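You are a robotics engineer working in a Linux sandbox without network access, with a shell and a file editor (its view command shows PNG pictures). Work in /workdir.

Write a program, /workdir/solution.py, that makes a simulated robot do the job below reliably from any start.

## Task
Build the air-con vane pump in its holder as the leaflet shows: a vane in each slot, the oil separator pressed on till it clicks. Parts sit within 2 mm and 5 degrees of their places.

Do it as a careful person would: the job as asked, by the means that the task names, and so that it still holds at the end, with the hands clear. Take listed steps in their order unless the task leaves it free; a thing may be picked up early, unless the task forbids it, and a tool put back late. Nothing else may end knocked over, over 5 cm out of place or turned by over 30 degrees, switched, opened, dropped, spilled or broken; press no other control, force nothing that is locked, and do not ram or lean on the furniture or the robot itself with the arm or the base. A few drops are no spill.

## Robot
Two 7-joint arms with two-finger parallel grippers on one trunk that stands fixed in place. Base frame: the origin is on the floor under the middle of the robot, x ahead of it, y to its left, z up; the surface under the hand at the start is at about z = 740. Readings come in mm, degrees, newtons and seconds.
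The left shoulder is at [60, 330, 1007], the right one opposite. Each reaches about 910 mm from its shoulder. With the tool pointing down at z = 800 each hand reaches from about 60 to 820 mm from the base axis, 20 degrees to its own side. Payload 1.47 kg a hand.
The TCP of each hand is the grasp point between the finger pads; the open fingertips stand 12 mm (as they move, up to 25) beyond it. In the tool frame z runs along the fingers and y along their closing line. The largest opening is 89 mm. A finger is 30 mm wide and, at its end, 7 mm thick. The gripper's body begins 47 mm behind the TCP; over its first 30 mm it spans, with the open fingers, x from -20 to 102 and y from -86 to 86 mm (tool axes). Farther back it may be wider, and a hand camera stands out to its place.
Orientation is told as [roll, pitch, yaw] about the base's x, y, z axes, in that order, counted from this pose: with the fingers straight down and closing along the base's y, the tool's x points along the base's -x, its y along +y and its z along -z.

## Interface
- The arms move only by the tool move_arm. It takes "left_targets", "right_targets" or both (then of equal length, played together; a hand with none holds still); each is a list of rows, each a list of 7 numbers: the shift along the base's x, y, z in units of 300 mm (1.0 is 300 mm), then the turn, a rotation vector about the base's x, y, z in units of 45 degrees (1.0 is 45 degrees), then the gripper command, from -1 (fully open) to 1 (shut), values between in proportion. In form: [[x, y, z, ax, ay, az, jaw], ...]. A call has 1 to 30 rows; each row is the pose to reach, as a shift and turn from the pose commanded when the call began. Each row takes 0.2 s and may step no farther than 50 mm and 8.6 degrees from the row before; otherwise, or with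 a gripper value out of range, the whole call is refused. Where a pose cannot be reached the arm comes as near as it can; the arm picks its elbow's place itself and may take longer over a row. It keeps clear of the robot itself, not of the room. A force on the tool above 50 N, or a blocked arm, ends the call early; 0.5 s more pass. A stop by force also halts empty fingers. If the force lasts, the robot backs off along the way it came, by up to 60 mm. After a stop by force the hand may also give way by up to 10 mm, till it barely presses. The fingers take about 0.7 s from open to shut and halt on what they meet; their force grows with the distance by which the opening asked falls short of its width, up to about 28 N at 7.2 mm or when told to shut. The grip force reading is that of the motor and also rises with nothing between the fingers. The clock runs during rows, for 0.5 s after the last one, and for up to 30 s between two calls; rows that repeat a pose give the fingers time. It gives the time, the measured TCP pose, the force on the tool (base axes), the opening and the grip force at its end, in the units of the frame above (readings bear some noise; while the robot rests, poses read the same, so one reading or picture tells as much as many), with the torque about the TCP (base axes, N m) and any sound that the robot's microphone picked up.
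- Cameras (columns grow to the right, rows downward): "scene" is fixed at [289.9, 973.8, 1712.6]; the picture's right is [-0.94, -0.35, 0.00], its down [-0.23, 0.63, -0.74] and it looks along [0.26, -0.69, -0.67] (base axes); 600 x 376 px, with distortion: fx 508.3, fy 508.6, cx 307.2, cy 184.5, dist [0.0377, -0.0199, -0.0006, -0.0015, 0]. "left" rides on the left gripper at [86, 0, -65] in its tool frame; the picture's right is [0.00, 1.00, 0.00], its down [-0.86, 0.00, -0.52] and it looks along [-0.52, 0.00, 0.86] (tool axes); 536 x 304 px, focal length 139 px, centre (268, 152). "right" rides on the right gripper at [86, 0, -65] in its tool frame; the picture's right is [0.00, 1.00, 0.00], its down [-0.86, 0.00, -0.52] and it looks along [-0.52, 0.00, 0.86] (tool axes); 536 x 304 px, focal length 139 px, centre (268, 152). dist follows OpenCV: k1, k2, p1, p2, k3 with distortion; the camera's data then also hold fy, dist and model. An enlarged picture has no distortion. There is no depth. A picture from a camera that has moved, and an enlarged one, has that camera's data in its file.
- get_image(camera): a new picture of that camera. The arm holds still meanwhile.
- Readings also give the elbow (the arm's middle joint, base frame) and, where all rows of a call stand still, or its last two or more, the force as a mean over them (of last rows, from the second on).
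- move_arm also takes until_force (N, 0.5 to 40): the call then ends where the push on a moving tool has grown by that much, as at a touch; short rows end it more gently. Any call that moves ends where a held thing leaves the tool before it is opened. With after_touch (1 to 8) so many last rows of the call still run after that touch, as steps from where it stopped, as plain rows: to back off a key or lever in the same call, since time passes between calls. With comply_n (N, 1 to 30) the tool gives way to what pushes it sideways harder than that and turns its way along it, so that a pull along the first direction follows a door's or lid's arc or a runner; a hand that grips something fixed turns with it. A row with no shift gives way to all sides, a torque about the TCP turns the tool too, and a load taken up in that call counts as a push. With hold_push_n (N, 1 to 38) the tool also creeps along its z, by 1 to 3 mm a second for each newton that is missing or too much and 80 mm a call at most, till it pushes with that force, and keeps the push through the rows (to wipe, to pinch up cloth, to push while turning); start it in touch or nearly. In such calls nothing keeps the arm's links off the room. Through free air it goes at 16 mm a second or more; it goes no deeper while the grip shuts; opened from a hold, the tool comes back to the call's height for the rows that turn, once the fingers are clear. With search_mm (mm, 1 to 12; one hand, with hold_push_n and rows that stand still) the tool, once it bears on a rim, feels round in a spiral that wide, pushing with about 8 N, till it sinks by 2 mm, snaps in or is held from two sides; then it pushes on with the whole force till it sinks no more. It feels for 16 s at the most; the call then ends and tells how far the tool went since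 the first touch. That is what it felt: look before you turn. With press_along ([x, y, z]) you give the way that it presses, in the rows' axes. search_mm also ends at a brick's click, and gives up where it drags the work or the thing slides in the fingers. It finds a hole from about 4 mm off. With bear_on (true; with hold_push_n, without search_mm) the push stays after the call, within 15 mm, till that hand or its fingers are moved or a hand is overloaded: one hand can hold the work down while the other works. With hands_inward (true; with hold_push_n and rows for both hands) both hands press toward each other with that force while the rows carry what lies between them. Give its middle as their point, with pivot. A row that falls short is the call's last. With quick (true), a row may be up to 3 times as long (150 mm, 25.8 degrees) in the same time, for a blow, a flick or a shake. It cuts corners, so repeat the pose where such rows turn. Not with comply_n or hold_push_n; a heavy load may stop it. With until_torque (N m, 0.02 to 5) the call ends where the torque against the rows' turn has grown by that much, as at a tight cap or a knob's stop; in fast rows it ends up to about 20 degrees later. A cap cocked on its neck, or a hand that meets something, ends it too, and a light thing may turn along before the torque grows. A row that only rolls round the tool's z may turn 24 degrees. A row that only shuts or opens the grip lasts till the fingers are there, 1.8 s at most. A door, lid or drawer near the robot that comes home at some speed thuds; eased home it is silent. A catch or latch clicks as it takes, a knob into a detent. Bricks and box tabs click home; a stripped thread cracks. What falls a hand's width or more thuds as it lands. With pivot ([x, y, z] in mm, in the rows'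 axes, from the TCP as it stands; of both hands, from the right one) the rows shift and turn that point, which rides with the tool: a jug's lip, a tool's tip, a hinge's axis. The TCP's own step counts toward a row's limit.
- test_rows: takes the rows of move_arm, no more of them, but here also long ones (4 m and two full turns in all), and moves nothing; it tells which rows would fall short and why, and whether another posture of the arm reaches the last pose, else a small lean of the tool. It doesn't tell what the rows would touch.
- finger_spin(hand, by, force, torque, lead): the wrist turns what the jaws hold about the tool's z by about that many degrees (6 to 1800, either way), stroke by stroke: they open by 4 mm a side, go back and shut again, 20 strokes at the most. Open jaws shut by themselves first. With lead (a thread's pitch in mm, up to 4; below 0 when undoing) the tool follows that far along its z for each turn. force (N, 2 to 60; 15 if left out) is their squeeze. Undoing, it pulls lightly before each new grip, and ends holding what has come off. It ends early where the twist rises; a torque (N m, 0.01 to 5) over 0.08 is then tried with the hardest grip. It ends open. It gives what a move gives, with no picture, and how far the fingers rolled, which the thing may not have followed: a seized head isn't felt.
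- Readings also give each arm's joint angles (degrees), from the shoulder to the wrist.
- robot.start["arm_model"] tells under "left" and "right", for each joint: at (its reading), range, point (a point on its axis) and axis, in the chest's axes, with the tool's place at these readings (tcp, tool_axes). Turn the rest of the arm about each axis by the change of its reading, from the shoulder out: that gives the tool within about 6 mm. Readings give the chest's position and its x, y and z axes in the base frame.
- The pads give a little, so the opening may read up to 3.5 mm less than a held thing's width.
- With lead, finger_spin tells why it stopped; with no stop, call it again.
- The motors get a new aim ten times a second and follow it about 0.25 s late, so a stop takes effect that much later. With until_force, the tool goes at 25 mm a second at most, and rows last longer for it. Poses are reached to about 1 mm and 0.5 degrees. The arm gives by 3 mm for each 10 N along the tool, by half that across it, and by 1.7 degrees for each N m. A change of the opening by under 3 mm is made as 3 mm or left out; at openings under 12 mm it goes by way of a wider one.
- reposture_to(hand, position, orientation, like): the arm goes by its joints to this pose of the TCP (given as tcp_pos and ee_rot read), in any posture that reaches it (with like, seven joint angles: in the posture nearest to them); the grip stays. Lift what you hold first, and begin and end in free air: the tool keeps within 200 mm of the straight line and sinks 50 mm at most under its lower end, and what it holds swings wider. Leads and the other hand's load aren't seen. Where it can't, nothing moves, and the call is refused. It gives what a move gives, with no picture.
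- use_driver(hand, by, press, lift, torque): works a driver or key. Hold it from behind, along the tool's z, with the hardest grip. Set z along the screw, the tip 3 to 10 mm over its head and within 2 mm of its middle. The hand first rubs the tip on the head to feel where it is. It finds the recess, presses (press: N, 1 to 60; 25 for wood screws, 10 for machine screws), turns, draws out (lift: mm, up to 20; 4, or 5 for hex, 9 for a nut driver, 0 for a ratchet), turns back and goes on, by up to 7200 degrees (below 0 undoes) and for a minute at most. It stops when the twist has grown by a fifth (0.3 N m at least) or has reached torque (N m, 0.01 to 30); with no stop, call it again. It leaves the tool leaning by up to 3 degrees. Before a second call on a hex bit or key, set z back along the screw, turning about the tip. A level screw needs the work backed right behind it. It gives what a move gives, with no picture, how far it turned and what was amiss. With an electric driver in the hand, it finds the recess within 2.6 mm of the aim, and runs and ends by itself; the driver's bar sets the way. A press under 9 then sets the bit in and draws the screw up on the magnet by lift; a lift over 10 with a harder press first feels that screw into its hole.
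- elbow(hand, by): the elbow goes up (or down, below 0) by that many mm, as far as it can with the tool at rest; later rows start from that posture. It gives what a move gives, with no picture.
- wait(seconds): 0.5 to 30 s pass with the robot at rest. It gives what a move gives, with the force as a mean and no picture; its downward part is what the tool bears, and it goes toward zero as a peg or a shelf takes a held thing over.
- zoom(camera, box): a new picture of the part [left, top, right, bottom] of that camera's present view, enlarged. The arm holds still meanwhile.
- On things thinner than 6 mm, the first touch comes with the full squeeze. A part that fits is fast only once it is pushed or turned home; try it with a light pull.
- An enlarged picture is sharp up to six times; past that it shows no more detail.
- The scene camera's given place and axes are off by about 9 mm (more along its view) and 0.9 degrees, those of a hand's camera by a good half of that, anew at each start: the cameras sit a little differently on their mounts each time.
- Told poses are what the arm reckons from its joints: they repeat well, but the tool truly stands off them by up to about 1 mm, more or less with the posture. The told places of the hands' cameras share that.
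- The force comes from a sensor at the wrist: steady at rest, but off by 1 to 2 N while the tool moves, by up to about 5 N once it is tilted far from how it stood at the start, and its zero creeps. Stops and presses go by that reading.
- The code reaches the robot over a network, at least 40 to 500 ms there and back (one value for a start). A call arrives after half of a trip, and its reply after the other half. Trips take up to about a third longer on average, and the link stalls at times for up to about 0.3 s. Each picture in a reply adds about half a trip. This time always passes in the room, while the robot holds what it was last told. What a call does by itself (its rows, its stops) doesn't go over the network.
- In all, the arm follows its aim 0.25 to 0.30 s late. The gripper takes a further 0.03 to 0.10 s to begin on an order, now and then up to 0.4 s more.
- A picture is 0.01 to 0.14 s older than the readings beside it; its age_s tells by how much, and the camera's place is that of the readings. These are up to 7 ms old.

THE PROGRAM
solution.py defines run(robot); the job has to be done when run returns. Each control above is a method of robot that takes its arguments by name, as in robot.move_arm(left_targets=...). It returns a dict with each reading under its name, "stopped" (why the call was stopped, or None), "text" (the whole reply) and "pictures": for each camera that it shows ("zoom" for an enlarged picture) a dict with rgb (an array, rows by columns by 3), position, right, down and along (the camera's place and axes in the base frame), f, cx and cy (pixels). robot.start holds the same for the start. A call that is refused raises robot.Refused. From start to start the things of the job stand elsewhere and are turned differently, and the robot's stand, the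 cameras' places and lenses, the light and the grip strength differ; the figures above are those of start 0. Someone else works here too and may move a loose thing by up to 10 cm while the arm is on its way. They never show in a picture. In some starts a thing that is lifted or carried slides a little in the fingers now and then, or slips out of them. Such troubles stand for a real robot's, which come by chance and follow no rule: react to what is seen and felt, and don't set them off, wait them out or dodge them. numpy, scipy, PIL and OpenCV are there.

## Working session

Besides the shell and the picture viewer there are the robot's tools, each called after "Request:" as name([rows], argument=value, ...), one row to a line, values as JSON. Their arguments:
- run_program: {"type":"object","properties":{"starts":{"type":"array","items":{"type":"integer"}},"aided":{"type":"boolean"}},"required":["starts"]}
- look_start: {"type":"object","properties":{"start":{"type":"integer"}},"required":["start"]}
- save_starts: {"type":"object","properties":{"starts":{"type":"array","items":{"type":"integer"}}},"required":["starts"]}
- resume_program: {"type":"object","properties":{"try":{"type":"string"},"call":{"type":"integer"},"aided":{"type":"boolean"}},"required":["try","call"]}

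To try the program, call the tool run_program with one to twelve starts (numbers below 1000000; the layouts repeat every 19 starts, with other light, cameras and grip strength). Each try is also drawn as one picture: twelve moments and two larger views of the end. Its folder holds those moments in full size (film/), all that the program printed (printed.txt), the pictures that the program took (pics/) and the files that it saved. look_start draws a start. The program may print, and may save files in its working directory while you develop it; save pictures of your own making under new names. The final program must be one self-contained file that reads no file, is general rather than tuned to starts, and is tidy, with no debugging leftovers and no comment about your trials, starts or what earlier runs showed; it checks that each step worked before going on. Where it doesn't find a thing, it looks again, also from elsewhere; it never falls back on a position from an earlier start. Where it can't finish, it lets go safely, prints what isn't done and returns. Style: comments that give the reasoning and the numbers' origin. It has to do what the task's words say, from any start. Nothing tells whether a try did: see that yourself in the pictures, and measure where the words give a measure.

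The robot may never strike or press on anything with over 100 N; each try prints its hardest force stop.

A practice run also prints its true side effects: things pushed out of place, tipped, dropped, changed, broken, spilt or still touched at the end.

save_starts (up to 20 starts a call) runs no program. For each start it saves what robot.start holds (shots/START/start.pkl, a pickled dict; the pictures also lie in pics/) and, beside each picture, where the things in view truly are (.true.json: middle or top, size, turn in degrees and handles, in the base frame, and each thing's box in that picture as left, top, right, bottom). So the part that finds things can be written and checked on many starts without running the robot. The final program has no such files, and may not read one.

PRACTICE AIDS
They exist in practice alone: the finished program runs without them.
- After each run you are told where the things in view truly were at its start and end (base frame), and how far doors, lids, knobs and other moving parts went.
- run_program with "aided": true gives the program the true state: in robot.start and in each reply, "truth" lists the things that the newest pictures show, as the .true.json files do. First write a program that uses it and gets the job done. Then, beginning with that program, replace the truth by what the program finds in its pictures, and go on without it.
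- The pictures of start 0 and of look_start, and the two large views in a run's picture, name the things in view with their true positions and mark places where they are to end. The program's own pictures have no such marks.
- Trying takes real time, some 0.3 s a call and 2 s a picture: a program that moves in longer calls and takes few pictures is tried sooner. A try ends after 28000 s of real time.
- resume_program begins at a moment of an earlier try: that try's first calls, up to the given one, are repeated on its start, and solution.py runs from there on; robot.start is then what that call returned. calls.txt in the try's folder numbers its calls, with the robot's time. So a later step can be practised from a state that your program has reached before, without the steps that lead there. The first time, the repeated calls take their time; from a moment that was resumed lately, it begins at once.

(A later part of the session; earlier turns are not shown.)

```bash
cd /workdir && cat src/e_plan.py
```

```text
# ------------------------------------------------------------------------------------------------
# Choosing a hand and a grasp
# ------------------------------------------------------------------------------------------------

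# Width between the pads, and the stretch of the part's height that stays free in its place: the
# top of a pin or vane, the cylinder's wall (it is wider than the jaws), the rotor's stub, the
# plate's hub and the separator's body.
GRIPS = {PIN: (6, 37, 53), CYLINDER: (22, 13, 36), ROTOR: (14, 79, 93), VANE: (4, 24, 35.5),
         PLATE: (32, 13.7, 26), SEPARATOR: (40, 4, 25)}
# A part that lies on its side or head is taken across, and passed to the other hand: the width,
# the stretch that is so wide, and places along it that leave one of the GRIPS free.
SIDE_GRIPS = {PIN: (6, 1, 53, (14, 40, 4, 50)), VANE: (15, 1, 34.5, (3, 32.5, -4, 39.5)),
              ROTOR: (50, 40, 76, (57,)), SEPARATOR: (40, 0, 25, (12,))}
PAD_HALF_WIDTH, PAD_LENGTH = 15.0, 36.0
HOVER = 55.0


class Plan:
    """A hand, its pose in the part's frame and the width that it holds. If the part can go to its
    place like that: its goal there, and how far above the goal it is let go."""

    def __init__(self, arm, grasp, width, goal=None, early=0):
        self.arm, self.grasp, self.width, self.goal, self.early = arm, grasp, width, goal, early


def opening(width):
    """The opening with which the fingers pass a part of that width."""
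    return min(width + (14 if width < 25 else 18), WIDEST)


def holds(shape):
    """Ways to lay the pads on the part, cheapest first: (cost, tilt, place of the fingertips).
    The tool may tilt about the closing line, which lengthens the arm's reach."""
    _, low, high = GRIPS[shape]
    across = np.linspace(-7, 7, 8) if shape is VANE else [0.0]
    face = np.array([(x, z) for x in across for z in np.linspace(low, high, 16)])
    found = []
    for tilt in (0, 8, 16, 24, 32, 40, 48, 56) if shape is not CYLINDER else (0, 8, 16):
        sine, cosine = np.sin(np.radians(tilt)), np.cos(np.radians(tilt))
        for aside in np.arange(-15, 12.1, 1.5) if shape is not CYLINDER else [0.0]:
            # A tilted tool's lowest edge is less sure of its height.
            tip = np.array([aside, low + PAD_HALF_WIDTH * sine + 0.04 * tilt * (shape is ROTOR)])
            sideways, back = (face - tip) @ [cosine, -sine], (face - tip) @ [sine, cosine]
            inside = np.minimum(PAD_HALF_WIDTH - np.abs(sideways), 4 * np.minimum(back + 0.5, PAD_LENGTH - back))
            contact = np.clip(inside / 5, 0, 1).mean()
            if contact > 0.45:
                cost = tilt + 30 * (1 - contact) + 0.2 * abs(sideways.mean())
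                found += [(cost, sign * tilt, sign * tip[0], tip[1]) for sign in ((1, -1) if tilt else (1,))]
    return sorted(found)


def grasps(shape, tilt, aside, height):
    """All round the part: the tool's pose in the part's frame, and the width it will hold."""
    width, axes = GRIPS[shape][0], rot([0, tilt, 0]) @ FINGERS_DOWN
    for angle in range(0, 360, 180 if shape is VANE else 15):
        tips = [np.array([aside, 0, height])]
        if shape is CYLINDER:
            # The inner pad lies in the oval bore as a chord, with both of its edges on the wall.
            radii, along, out = np.array([25.6, 30.3]), heading(angle)[:2], heading(angle + 90)[:2]
            chord = radii ** 2 * out / length(radii * out) * np.sqrt(1 - (PAD_HALF_WIDTH * length(along / radii)) ** 2)
            width = 46 - chord @ out
            tips = [np.array([side * chord @ along, side * (46 - width / 2), height]) for side in (1, -1)]
        for tip in tips:
            yield spun(angle) @ pose(tip - axes[:, 2] * fingertip(width), axes), width


def side_grasps(part):
    """Ways to take a lying part from above: (cost, tool pose at its deepest, width, points that the
    pads may touch). Last come a pin's or vane's ends, which serve only to lay it down elsewhere."""
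    shape, axes = part.shape, part.pose[:3, :3]
    width, low, high, places = SIDE_GRIPS[shape]
    level = across = unit(np.cross(axes[:, 2], UP))
    if shape is VANE:
        across, width = (axes[:, 0], width) if abs(axes[2, 0]) < 0.7 else (axes[:, 1], 4)
    line = apply(part.pose, np.outer(np.arange(low, high), UP))
    families = [(0.3 * abs(place - shape.middle[2]), apply(part.pose, place * UP), across, width, line) for place in places]
    if shape in SMALL:
        line = part.middle() + np.outer(np.linspace(-2.5, 2.5, 12), level)
        families += [(70, part.middle() + aside * level, axes[:, 2], 2 * shape.middle[2], line) for aside in (0, 12, -12)]
    for (cost, point, closing, width, line), side, tilt in itertools.product(families, (1, -1), (0, 10, -10, 20, -20, 32, -32)):
        x = unit(np.cross(side * closing, -UP))
        tool = np.c_[x, side * closing, np.cross(x, side * closing)] @ rot([0, tilt, 0])
        yield cost + abs(tilt), pose(point + (10 - fingertip(width)) * tool[:, 2], tool), width, line


class Planner:
    """Plans for one part. Tilt, poor contact, a strained arm, much turning and close neighbours
    all cost. `level` is the height of travel; `failed` lists hands and tool poses that have led nowhere."""

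    def __init__(self, arms, part, things, level, failed):
        self.arms, self.part, self.level, self.failed = arms, part, level, failed
        self.others = [thing for thing in things if thing is not part]
        self.strains, self.rooms = {}, {}

    def strain(self, arm, tool, frame):
        """The cost of reaching this pose and the travel height over it, and the wrist's turn there."""
        key = arm.side, np.round(tool, 2).tobytes()
        if key not in self.strains:
            lowest = min(apply(frame, self.part.shape.points)[:, 2].min(), tool[2, 3] - 30)
            cost = arm.strain(tool)
            if cost < np.inf:
                cost = max(cost, arm.strain(raised(tool, max(self.level - lowest, HOVER))))
                for one, bad in self.failed:
                    if one is arm and length(bad[:3, 3] - tool[:3, 3]) < 60:
                        cost += 8 + 25 * (length(difference(bad, tool)[3:]) < 25)
            self.strains[key] = cost, arm.wrist_turn(tool) if cost < np.inf else 0
        return self.strains[key]

    def room(self, tool, width):
        key = np.round(tool, 2).tobytes()
        if key not in self.rooms:
            self.rooms[key] = min(clearance(gripper(tool, gap), self.others, 10) for gap in (width, opening(width)))
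        return self.rooms[key]

    def put_costs(self, arm, grasp, goals, turn):
        for goal in goals:
            cost, put_turn = self.strain(arm, goal @ grasp, goal)
            if cost < np.inf:
                yield cost + 0.03 * abs(put_turn - turn), goal

    def release(self, grasp, width, goal, margin):
        """(cost, how early to let go). A vane slides the last of its way alone, as the fingers
        can't follow it past the rotor's stub."""
        options = [(np.inf, 0)]
        for early in np.arange(14, 31, 2) if self.part.shape is VANE else [0]:
            room = self.room(raised(goal @ grasp, early), width)
            if room > margin:
                options.append((0.7 * early + 3 * max(4 - room, 0) + 3 * max(early - 24, 0), early))
        return min(options)

    def for_held(self, arm, grasp, width, goals, turn, margin):
        """(cost, plan) that brings a part which is held like this to one of the goals."""
        least, best = np.inf, None
        for cost, goal in sorted(self.put_costs(arm, grasp, goals, turn), key=lambda option: option[0]):
            if cost < least:
                extra, early = self.release(grasp, width, goal, margin)
                if cost + extra < least:
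                    least, best = cost + extra, Plan(arm, grasp, width, goal, early)
        return least, best

    def for_upright(self, goals):
        """The cheapest plan that takes the part straight to one of the goals, or None."""
        part, best, least = self.part, None, np.inf
        for hold_cost, *hold in holds(part.shape):
            if hold_cost > least:
                break
            options = []
            for (grasp, width), arm in itertools.product(list(grasps(part.shape, *hold)), self.arms):
                pick_cost, turn = self.strain(arm, part.pose @ grasp, part.pose)
                if pick_cost < np.inf:
                    pick_cost += hold_cost + 3 * arm.parked + 0.01 * abs(turn - arm.joints[6] - 180)
                    options += [(pick_cost + cost, arm, grasp, width, goal)
                                for cost, goal in self.put_costs(arm, grasp, goals, turn)]
            for cost, arm, grasp, width, goal in sorted(options, key=lambda option: option[0]):
                if cost >= least:
                    break
                room = self.room(part.pose @ grasp, width)
                if room > 1.0:
                    extra, early = self.release(grasp, width, goal, 1.2)
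                    if cost + extra + 2 * (10 - room) < least:
                        best, least = Plan(arm, grasp, width, goal, early), cost + extra + 2 * (10 - room)
        return best

    def for_lying(self):
        """The cheapest plan that lifts a lying part, or None. The fingers go as deep as the ground
        lets them; their pads end 2 mm short of their tips."""
        part, best, least = self.part, None, np.inf
        options = [(cost + self.strain(arm, tool, part.pose)[0] + 0.01 * length(tool[:3, 3] - arm.shoulder), arm, tool, *rest)
                   for cost, tool, *rest in side_grasps(part) for arm in self.arms]
        for cost, arm, tool, width, line in sorted(options, key=lambda option: option[0]):
            if cost >= least:
                break
            for _ in range(4):
                tool = raised(tool, max(0.3 - self.room(tool, width), 0))
            x, _, z = apply(inverse(tool), line).T
            contact = np.sum((np.abs(x) < PAD_HALF_WIDTH - 0.5) & (z < fingertip(width) - 1.4))
            cost += 1.5 * max(14 - contact, 0) + 8 * max(2 - self.room(raised(tool, 3), width + 4), 0)
            if contact > 2 and self.room(tool, width) > 0.2 and cost < least:
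                best, least = Plan(arm, inverse(part.pose) @ tool, width), cost
        return best

    def ways_out(self):
        """Level shifts that the lying part is free to make, those that gain the most room first."""
        part, ways = self.part, []
        ground = part.points()[:, 2].min()
        around = [thing for thing in self.others if thing.points()[:, 2].max() > ground + 2]
        tightest = min(clearance(part, around), 0) - 0.5
        for angle in range(0, 360, 20):
            for distance in range(8, 73, 8):
                moved = Thing("", part.shape, shifted(part.pose, distance * heading(angle)))
                room = clearance(moved, around, 20)
                if room < tightest:
                    break
                # The gripper is widest from 70 mm over its tips on.
                above = min([70] + [thing.distance(moved.middle() + 70 * UP) for thing in around])
                falls = first_hits(self.others, moved.middle(), -UP)[2] < ground - 3
                ways.append((0.15 * distance - room - 0.6 * above + 15 * falls, distance * heading(angle)))
        return [shift for _, shift in sorted(ways, key=lambda way: way[0])]

    def for_dragging(self):
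        """(hand, pose with the shut fingertips on the part, shift that brings it into the open), or
        None. The tool may lean; one edge of its tips is then level, best across the part."""
        part, options = self.part, []
        leans = [(0, 0, 0)] + [sign * size * axis for size in (14, 28, 42) for sign in (1, -1) for axis in np.eye(3)[:2]]
        for share in (0, 0.7, -0.7):
            top = first_hits([part], part.middle() + share * part.shape.middle[2] * part.pose[:3, 2] + 40 * UP, -UP)
            for arm, yaw, lean in itertools.product(self.arms, range(0, 360, 20), leans):
                axes = tool_axes(yaw) @ rot(lean)
                edge = -np.sign(np.round(axes[2, :2], 3)) * [PAD_HALF_WIDTH, 7]
                tool = pose(top - axes @ [*edge, fingertip(0)], axes)
                along = abs(axes[:, int(abs(lean[1]) > 0)] @ part.pose[:3, 2])
                options.append((self.strain(arm, tool, part.pose)[0] + length(lean) + 10 * abs(share) + 10 * along, arm, tool))

        def free(tool):
            return clearance(gripper(tool, 0), self.others, 5) > 1.5

        ways = self.ways_out()[:12]
        for cost, arm, tool in sorted(options, key=lambda option: option[0]):
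            if cost < np.inf and all(free(raised(tool, height)) for height in (0, 20, 50)):
                for shift in ways:
                    if arm.strain(shifted(tool, shift)) < np.inf and all(free(shifted(tool, k / 3 * shift)) for k in (3, 2, 1)):
                        return arm, tool, shift
        return None

    def meeting(self, giver, given, taker, grasp, point):
        """(cost, the part's pose) at which two hands point at each other, each from its own side.
        The rotor is heavy enough to pivot between the taker's pads, if it leans that way."""
        apart = angle_between(given[:3, 2], grasp[:3, 2])
        tipping = np.cross(heading(-90 * giver.sign), UP)
        options = []
        for share in (0.5, 0.35, 0.65, 0.85):
            wanted = [rot(lean * tipping) @ -UP for lean in (share * apart, (share - 1) * apart)]
            axes = Rotation.align_vectors(wanted, [given[:3, 2], grasp[:3, 2]])[0].as_matrix()
            frame = pose(point - axes @ self.part.shape.middle, axes)
            lean = max(share, 1 - share) * apart
            cost = giver.strain(frame @ given) + max(taker.strain(frame @ raised(grasp, back)) for back in (0, 100))
            cost += 0.2 * lean + 80 * (self.part.shape is ROTOR) * abs((frame @ grasp)[2, 0])
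            options.append((cost if lean < 88 else np.inf, frame))
        return min(options, key=lambda option: option[0])

    def for_passing(self, giver, taker, goals, point):
        """The taker's plan and the part's pose as it changes hands near that point, or None."""
        given, best, least = inverse(giver.grasp), None, np.inf
        giving = [gripper(given, gap) for gap in (giver.width, opening(giver.width))]
        for hold_cost, *hold in holds(self.part.shape):
            if hold_cost > least:
                break
            for grasp, width in grasps(self.part.shape, *hold):
                cost, frame = self.meeting(giver, given, taker, grasp, point)
                if hold_cost + cost >= least:
                    continue
                room = min(clearance(gripper(raised(grasp, back), gap), giving, 8)
                           for back, gap in ((0, width), (0, opening(width)), (40, WIDEST)))
                if room > 2.5:
                    extra, plan = self.for_held(taker, grasp, width, goals, taker.wrist_turn(frame @ grasp), 1.2)
                    cost += hold_cost + extra + 3 * (8 - room)
                    if cost < least:
                        best, least = (plan, frame), cost
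        return best

    def for_straightening(self):
        """(hand, two grasps) that take a seated pin along most of its length, crosswise, or None."""
        options = []
        for arm in self.arms:
            cheapest = [(np.inf, None, 0)] * 24
            for tilt in (0, 8, -8, 16, -16, 24, -24):
                for k, (grasp, width) in enumerate(grasps(PIN, tilt, -0.25 * tilt, 22 + 0.25 * abs(tilt))):
                    cost, turn = self.strain(arm, self.part.pose @ grasp, self.part.pose)
                    if cost + abs(tilt) < cheapest[k][0] and self.room(self.part.pose @ grasp, width) > 3:
                        cheapest[k] = cost + abs(tilt), grasp, turn
            for k, side in itertools.product(range(24), (6, -6)):
                (cost, first, turn), (next_cost, second, next_turn) = cheapest[k], cheapest[(k + side) % 24]
                turning = abs(turn - arm.joints[6] - 180) + abs(next_turn - turn)
                options.append((cost + next_cost + 10 * arm.parked + 0.03 * turning, arm, (first, second)))
        cost, *best = min(options, key=lambda option: option[0])
        return best if cost < np.inf else None

    def for_pressing(self, top):
        """(hand, pose) in which the shut fingertips lie on this point, or None. Where the tool has
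        to tilt, its lowest edge goes 1.5 mm past the point, so that it can't slip off. The nearer
        shoulder presses harder."""
        options = []
        for arm, yaw, tilt in itertools.product(self.arms, range(0, 360, 15), (0, 8, -8, 16, -16)):
            axes = tool_axes(yaw) @ rot([0, tilt, 0])
            tool = pose(top - axes @ [-np.sign(tilt) * (PAD_HALF_WIDTH - 1.5), 0, fingertip(0)], axes)
            cost, turn = self.strain(arm, tool, self.part.pose)
            cost += abs(tilt) + 0.03 * abs(turn - arm.joints[6] - 180) + 3 * arm.parked + 0.2 * length(top - arm.shoulder)
            options.append((cost, arm, tool))
        for cost, arm, tool in sorted(options, key=lambda option: option[0]):
            if cost < np.inf and clearance(gripper(raised(tool, 3), 0), self.others) > 1.5:
                return arm, tool
        return None
```

```bash
cd /workdir && cat src/f_bench.py
```

```text
# ------------------------------------------------------------------------------------------------
# The bench: what lies where, and how the hands get about
# ------------------------------------------------------------------------------------------------

TABLE_HEIGHT = 740.0


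def note(*words):
    pass


class Bench:
    def __init__(self, robot):
        self.robot = robot
        self.left, self.right = self.arms = [Arm(robot, "left"), Arm(robot, "right")]
        self.site = self.partition = None
        self.head = Thing("front head", HEAD)
        self.pins = [Thing(f"dowel pin {k + 1}", PIN) for k in range(2)]
        self.cylinder, self.rotor = Thing("cylinder", CYLINDER), Thing("rotor", ROTOR)
        self.vanes = [Thing(f"vane {k + 1}", VANE) for k in range(5)]
        self.plate, self.separator = Thing("rear plate", PLATE), Thing("oil separator", SEPARATOR)
        self.parts = [*self.pins, self.cylinder, self.rotor, *self.vanes, self.plate, self.separator]
        self.fitted, self.holders, self.fixtures, self.room = [], {}, [], []
        self.in_holders, self.failed, self.setbacks = set(), [], 0

    def things(self):
        """All that may hide an edge."""
        return [thing for thing in (self.head, *self.parts, *self.fixtures) if thing.pose is not None]

    def obstacles(self):
        return self.things() + self.room

    # Getting about

    def level(self):
        """Height of travel: over the rotor, wherever it may stand on the board, and over the pump."""
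        tops = [thing.points()[:, 2].max() for thing in self.fitted]
        return max([TABLE_HEIGHT + BOARD_Z - TABLE_Z + 94, *tops]) + 14

    def headroom(self, arm, tool):
        points = gripper(tool, min(arm.gap, 60)).points()
        if arm.held:
            points = np.vstack([points, apply(tool @ arm.grasp, arm.held.shape.points)])
        return points[:, 2].min() - self.level()

    def travel(self, arm, goal):
        """Up, across and down."""
        def clear(tool):
            return raised(tool, max(-self.headroom(arm, tool), 0))

        def upright(start, end):
            count = int(abs(end[2, 3] - start[2, 3]) / 25 + 0.96)
            return [raised(start, (end[2, 3] - start[2, 3]) * (k + 1) / count) for k in range(count)]

        start, end = clear(arm.aim), clear(goal)
        across = [start] + [clear(tool) for tool in arm.sweep(start, end)]
        arm.parked = False
        arrived = arm.play(upright(arm.aim, start)) and arm.cross(across + upright(end, goal), self.partition)
        if not arrived and not arm.stopped and length(goal[:3, 3] - arm.tool[:3, 3]) < 10:
            arrived = arm.straight(goal)
        arm.check_grip()
        if not arrived:
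            raise Trouble(f"the {arm.side} arm didn't get there: {arm.stopped or 'it fell short'}")

    def set_site(self, frame, sure=True):
        """The hands wait beside the work, the right one 150 mm off the partition. Till the site is
        sure, that is taken to stand as near as it can: 100 mm outside of the right shoulder."""
        self.site = frame.copy()
        nearest = pose([frame[0, 3], self.right.shoulder[1] - 100 - PARTITION_BOX.high[1], frame[2, 3]])
        self.partition = Thing("partition", PARTITION, self.site if sure else nearest)
        self.room = [Thing(name, shape, self.site) for name, shape in
                     (("leaflet", LEAFLET), ("board", BOARD), ("table", TABLE))]
        self.left.home = pose([400, 560, 1000], tool_axes(200))
        self.right.home = pose([400, self.partition.pose[1, 3] + PARTITION_BOX.high[1] + 150, 960], tool_axes(180))
        for arm in self.arms:
            arm.keep_out = self.other(arm).home[:3, 3]
            arm.parked = length(arm.tool[:3, 3] - arm.home[:3, 3]) < 20

    def park(self, arm):
        if not arm.parked:
            self.travel(arm, arm.home)
            arm.parked = True

    def other(self, arm):
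        return self.left if arm is self.right else self.right

    def engage(self, arm):
        """Makes room for this arm."""
        if not self.other(arm).held:
            self.park(self.other(arm))

    def viewpoint(self, arm, point, distance, line=-UP, turn=None, lean=0):
        """(cost, tool pose) from which the camera sees the point from that distance, as nearly
        along that line and with the wrist's turn and the tool's outward lean as near as may be."""
        turn = arm.wrist_turn(arm.tool) if turn is None else turn
        tipping = np.cross(heading(bearing(point - arm.shoulder)), UP)
        options = []
        for yaw, leaning in itertools.product(range(0, 360, 15), (-18, 0, 18, 32)):
            axes = tool_axes(yaw, leaning * tipping)
            # From 45 degrees off the tool's axis on, the fingers are in the way.
            for sight, farther in itertools.product((0, 14, 28), (0, 35, 70)):
                ray = axes @ rot([0, -sight, 0])[:, 2]
                tool = pose(point - (distance + farther) * ray - axes @ arm.mount[:3, 3], axes)
                if arm.reaches(tool):
                    options.append((angle_between(ray, line) + 0.3 * abs(leaning - lean) + 0.4 * farther
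                                    + 0.12 * abs(arm.wrist_turn(tool) - turn), tool))
        for cost, tool in sorted(options, key=lambda option: option[0]):
            if self.headroom(arm, tool) >= 0 and clearance(gripper(tool, WIDEST), self.room) > 20:
                return cost, tool
        return np.inf, None

    def go_to_see(self, point, distance, arm=None, **wishes):
        """Brings the camera of that arm, or of the better placed one, to see the point."""
        choices = [(*self.viewpoint(one, point, distance, **wishes), one) for one in ([arm] if arm else self.arms)]
        _, tool, arm = min(choices, key=lambda choice: choice[0] + 0.1 * length(point - choice[2].shoulder))
        if tool is None:
            raise Trouble("no camera gets there")
        self.engage(arm)
        self.travel(arm, tool)
        arm.open_to(WIDEST)
        return arm

    # Finding things

    def find_board(self):
        height = TABLE_HEIGHT + BOARD_Z - TABLE_Z
        found = board_outline([View(self.robot.start["pictures"][arm.side], arm) for arm in self.arms], height)
        spots = [np.array([600.0, y, height]) for y in (0, 300, -150)]
        for _ in range(5):
            spot = spots[0] if found is None else found[0]
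            spots = spots[1:] + spots[:1]
            self.set_site(pose(spot - [np.mean(BOARD_X), 0, BOARD_Z]), sure=False)
            arm = self.go_to_see(spot, 350, self.left, turn=200, lean=32, line=unit([0.15, 0, -1]))
            view = arm.look(box=[60, 25, 476, 261])
            found = board_outline([view], height)
            if found and np.abs(found[1] - [np.ptp(BOARD_X), np.ptp(BOARD_Y)]).max() < 45:
                self.set_site(pose(found[0], rot([0, 0, found[2]])) @ pose([-np.mean(BOARD_X), 0, -BOARD_Z]))
                return
        raise Trouble("the red board isn't to be seen")

    def calibrate(self, arm):
        """Measures the camera's true place on the tool, with the bare head as the mark: the head
        has to come out at one place, however the tool is turned and tilted."""
        views, centres, finger_views = [], [], []
        turns = (40, 130, 220, 310, 175)
        if arm.wrist_turn(arm.tool) > 175:
            turns = (310, 220, 130, 40, 175)
        for turn, distance, lean in zip(turns, (170, 230, 170, 200, 170), (0, -18, 32, 0, 18)):
            self.go_to_see(self.head.pose[:3, 3], distance, arm, turn=turn, lean=lean)
            finger_views.append(arm.look(apply(arm.tool, [[15, -52, 2], [15, 52, 2]]), 12))
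            view = arm.look(self.head.points(), 16)
            seen = Thing("", HEAD, scan([view], HEAD, [self.head.pose], 27)[0][1])
            seen.pose = refine([view], [seen], [5, 5, 12, 0, 0, 0], reaches=(14, 10, 6, 4, 3, 2))[0]
            seen.pose = best_turn([view], HEAD, seen.pose)
            seen.pose, share = refine([view], [seen], [2, 2, 4, 1, 1, 3])
            note("calib", arm.side, seen.pose[:3, 3], share)
            if share < 0.5:
                continue
            views.append(view)
            centres.append(apply(inverse(view.camera()), seen.pose[:3, 3]))
            # Linear first: tool @ (camera's place + centre as seen) = head, for each view.
            rows = [np.c_[one.tool[:3, :3], -np.eye(3)] for one in views] + [np.diag([0.05] * 3 + [0, 0, 0.4])]
            values = [-apply(one.tool @ NOMINAL_MOUNT, centre) for one, centre in zip(views, centres)]
            values.append([0, 0, 0, 0, 0, 0.4 * (TABLE_HEIGHT - TABLE_Z)])
            solution = np.linalg.lstsq(np.vstack(rows), np.concatenate(values), rcond=None)[0]
            arm.mount = shifted(NOMINAL_MOUNT, solution[:3])
            self.head.pose = pose(solution[3:], rot([0, 0, wrapped(bearing(seen.pose[:3, 0]), 180)]))
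        if len(views) < 4:
            raise Trouble("the front head isn't to be seen in its holder")
        # What counts most is the middle between the fingers, so that is measured by itself and kept.
        midway, first_mount, head = between_fingers(finger_views), arm.mount, self.head.pose

        def mount(x):
            frame = nudged(first_mount, x[:6])
            return shifted(frame, -apply(frame, midway) * [0, 1, 0])

        # The unknowns: the camera's pose, the head's pose, and the arm's own error in each posture.
        def seen_in(k):
            return lambda x: inverse(nudged(views[k].tool, x[12 + 6 * k:18 + 6 * k]) @ mount(x)) @ nudged(head, x[6:12])

        terms = [(view, visible_edges(view, self.head), seen_in(k)) for k, view in enumerate(views)]
        sigma = [4, 4, 4, 0.6, 0.6, 0.6] + [3, 3, 0.3, 0, 0, 2] + [0.4, 0.4, 0.4, 0.08, 0.08, 0.08] * len(views)
        x, fit = fit_edges(terms, sigma, (14, 10, 8, 6, 4, 3, 3, 2, 2))
        arm.mount, self.head.pose = mount(x), nudged(head, x[6:12])
        tint = np.vstack([tints(view.rgb)[view.colours() == RED] for view in views])
        arm.cast = np.median(tint, axis=0) - COLOURS[RED]
        note("mount", arm.side, arm.mount[:3, 3] - NOMINAL_MOUNT[:3, 3], rot_vector(arm.mount @ inverse(NOMINAL_MOUNT)),
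             self.head.pose[:3, 3], bearing(self.head.pose[:3, 0]), fit, arm.cast)

    def lay_out(self):
        """Holders, pins and vanes belong to the board; each is looked at before it is taken. The
        head may be turned a little in its holder, so the row of vane blocks gives the heading."""
        row = Thing("", ROW, self.head.pose)
        view = self.go_to_see(row.middle(), 230).look(row.points(), 14)
        row.pose = scan([view], ROW, [row.pose @ spun(angle) for angle in np.arange(-5, 5.1, 0.4)], 2, step=1.0)[0][1]
        row.pose, share = refine([view], [row], [0.5, 0.5, 0, 0, 0, 0.5], reaches=(4, 3, 2, 1.5), pivot=(0, 0, 0))
        note("row", difference(row.pose, self.head.pose), bearing(row.pose[:3, 0]), share)
        if share < 0.3:
            raise Trouble("the vanes' blocks aren't to be seen")
        self.set_site(row.pose)
        for parts, shape, spots, turn in ((self.pins, CUP, PIN_CUPS, 0), (self.vanes, BLOCK, VANE_BLOCKS, 90)):
            for part, spot in zip(parts, spots):
                part.pose = self.site @ pose([*spot, BOARD_Z]) @ spun(turn)
                self.holders[part] = Thing("holder", shape, part.pose)
        self.in_holders = set(self.holders)
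        self.fixtures = [*self.holders.values(), Thing("stand", STAND, self.site @ pose([*SPARE_STAND, BOARD_Z]))]

    def spot_parts(self, arm):
        """Looks for the missing parts from where the camera is: each patch that is neither board
        nor table nor a known thing is enlarged and compared with their models."""
        wide = arm.look(box=[90, 10, 446, 212])
        colours = wide.colours()
        ground_points = wide.on_level(np.indices(colours.shape)[::-1].transpose(1, 2, 0), TABLE_HEIGHT)
        strange = (colours <= BRASS) & (self.room[-1].distance(ground_points - 5 * UP) < 0)
        strange &= np.linalg.norm(ground_points - wide.camera()[:3, 3], axis=2) < 1.7 * (wide.camera()[2, 3] - TABLE_HEIGHT)
        tried = np.zeros(strange.shape, bool)
        for _ in range(10):
            missing = [part for part in self.parts if part.pose is None]
            known = wide.outline([*self.things(), self.room[0], gripper(wide.tool, wide.gap)])
            found = patches(strange & ~ndimage.binary_dilation(known, iterations=3) & ~tried, 30)
            if not missing or not found:
                return
            tried |= found[0]
            points = wide.on_level(np.argwhere(found[0])[:, ::-1], TABLE_HEIGHT + 40)
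            view = arm.look(points, 30)
            best = recognise(view, view.project(points.mean(axis=0)), {part.shape for part in missing},
                             self.things(), self.room)
            note("patch", points.mean(axis=0), found[0].sum(), best and (best[0], best[1].middle(), tilt_of(best[1].pose),
                 [part.name for part in missing if part.shape is best[1].shape]))
            if best and best[0] > 0.5:
                next(part for part in missing if part.shape is best[1].shape).pose = best[1].pose

    def search(self, first=None):
        """Looks from one place after another till every part is known."""
        spots = [(70, -150), (70, 150), (-120, 170), (-120, -170), (140, 0), (120, 300), (100, -330), (-250, 0),
                 (-120, 380), (-120, -380), (0, 0)]
        spots = [apply(self.site, [*spot, BOARD_Z]) for spot in spots]
        for spot in ([] if first is None else [first]) + spots:
            if all(part.pose is not None for part in self.parts):
                return
            try:
                self.spot_parts(self.go_to_see(spot, 300, turn=190, lean=18))
            except Trouble as trouble:
                note("search", trouble)

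    def measure(self, part, views):
        """Brings the part's pose up to date from close views."""
        others = self.things()
        if part in self.in_holders:
            holder = self.holders[part]
            part.pose = holder.pose
            part.pose = holder.pose = scan(views, holder.shape, [holder.pose], 5, [part], step=1.0)[0][1]
            part.pose = holder.pose = refine(views, [holder], [1, 1, 0.3, 0, 0, 0.7], others)[0]
            # The part stands on the board, with half a millimetre of play in its holder.
            part.pose = refine(views, [part], [0.6, 0.6, 0.3, 1.5, 1.5, 1.5], others)[0]
        else:
            others.remove(part)
            part.pose = scan(views, part.shape, [part.pose], 9, others)[0][1]
            fit_loose(views, part, others, self.room)
        note("measure", part.name, part.pose[:3, 3], rot_vector(part.pose), agreement(views, part, others))
        if agreement(views, part, others) < 0.5:
            raise Lost(f"the {part.name} isn't where it was")

    def look_at(self, part):
        """A holder is looked at aslant, as from straight above an empty one has the same edges as a
        full one. After each setback the look comes from another side, in case of glare or shade."""
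        in_holder = part in self.in_holders
        aslant = 0.6 * self.site[:3, 0] if in_holder else 0.35 * bool(self.setbacks) * heading(100 * self.setbacks)
        line = unit(aslant - UP)
        view = self.go_to_see(part.middle(), 190, line=line).look(part.points(), 24 if part is self.rotor else 14)
        self.measure(part, [view])
        if in_holder:
            edges = visible_edges(view, part, self.things())
            note("top", confirmed(view, part.pose, edges[edges[:, 2] > 22]))
            if confirmed(view, part.pose, edges[edges[:, 2] > 22]) < 0.4:
                raise Lost(f"the {part.name} isn't in its holder")

    def see_pump(self, view):
        """Brings the pump's pose up to date: the head can turn and shift a little in its holder,
        and each posture of an arm has an error of its own."""
        built = [self.head, *self.fitted]
        turning = [thing for thing in self.fitted if thing.shape in (ROTOR, VANE)]
        frame, share = refine([view], built, [1, 1, 0.2, 0, 0, 0.7], self.things(), reaches=(9, 6, 4, 3, 2, 1.5))
        note("pump", difference(frame, self.head.pose), share)
        if share < 0.3:
            return False
        move_all(built, frame)
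        if turning and self.plate not in self.fitted:
            frame, share = refine([view], turning, [0.15, 0.15, 0, 0, 0, 1], self.things())
            note("rotor", difference(frame, self.rotor.pose), share)
            move_all(turning, frame)
        return True

    def side_view(self, holder):
        """A picture of a held part from the other hand's camera, as nearly along the closing line
        as may be. The pump in it ties the picture to the holding arm's frame."""
        arm, part = self.other(holder), holder.held
        point, hand = part.middle(), gripper(holder.tool, holder.gap)
        tipping = np.cross(heading(bearing(point - arm.shoulder)), UP)
        options = []
        for side, yaw, lean in itertools.product(range(60, 151, 15), range(0, 360, 15), (0, 18, 32)):
            away, axes = heading(arm.sign * side), tool_axes(yaw, lean * tipping)
            tool = pose(point + 260 * away + 150 * UP - axes @ arm.mount[:3, 3], axes)
            x, y, z = apply(inverse(tool @ arm.mount), point)
            if arm.reaches(tool) and abs(x) < 1.2 * z and -0.8 * z < y < 0.1 * z:
                cost = 90 * abs(away @ holder.tool[:3, 0]) + 0.2 * lean + 0.05 * abs(arm.wrist_turn(tool) - arm.wrist_turn(arm.tool))
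                options.append((cost, tool))
        for _, tool in sorted(options, key=lambda option: option[0]):
            if self.headroom(arm, tool) >= 0 and all(clearance(gripper(step, WIDEST), [hand, self.room[0]], 50) > 45
                                                     for step in arm.sweep(arm.aim, tool)):
                break
        else:
            raise Trouble("the other camera can't get beside the part")
        self.travel(arm, tool)
        view = arm.look(np.vstack([part.points(), self.head.points()]), 10)
        self.park(arm)
        seen = [Thing(thing.name, thing.shape, thing.pose) for thing in (self.head, *self.fitted)]
        widest = [thing for thing in seen if thing.shape in (HEAD, CYLINDER)][-1]
        found = scan([view], widest.shape, [widest.pose], 8, [part, hand, *seen], "all", step=1.0)[0][1]
        move_all(seen, shifted(seen[0].pose, found[:3, 3] - widest.pose[:3, 3]))
        frame, share = refine([view], seen, [1.5, 1.5, 0.5, 0, 0, 0.5], [part, hand])
        note("side", difference(frame, self.head.pose), share)
        if share > 0.35:
            view.tool = self.head.pose @ inverse(frame) @ view.tool
        return view
```

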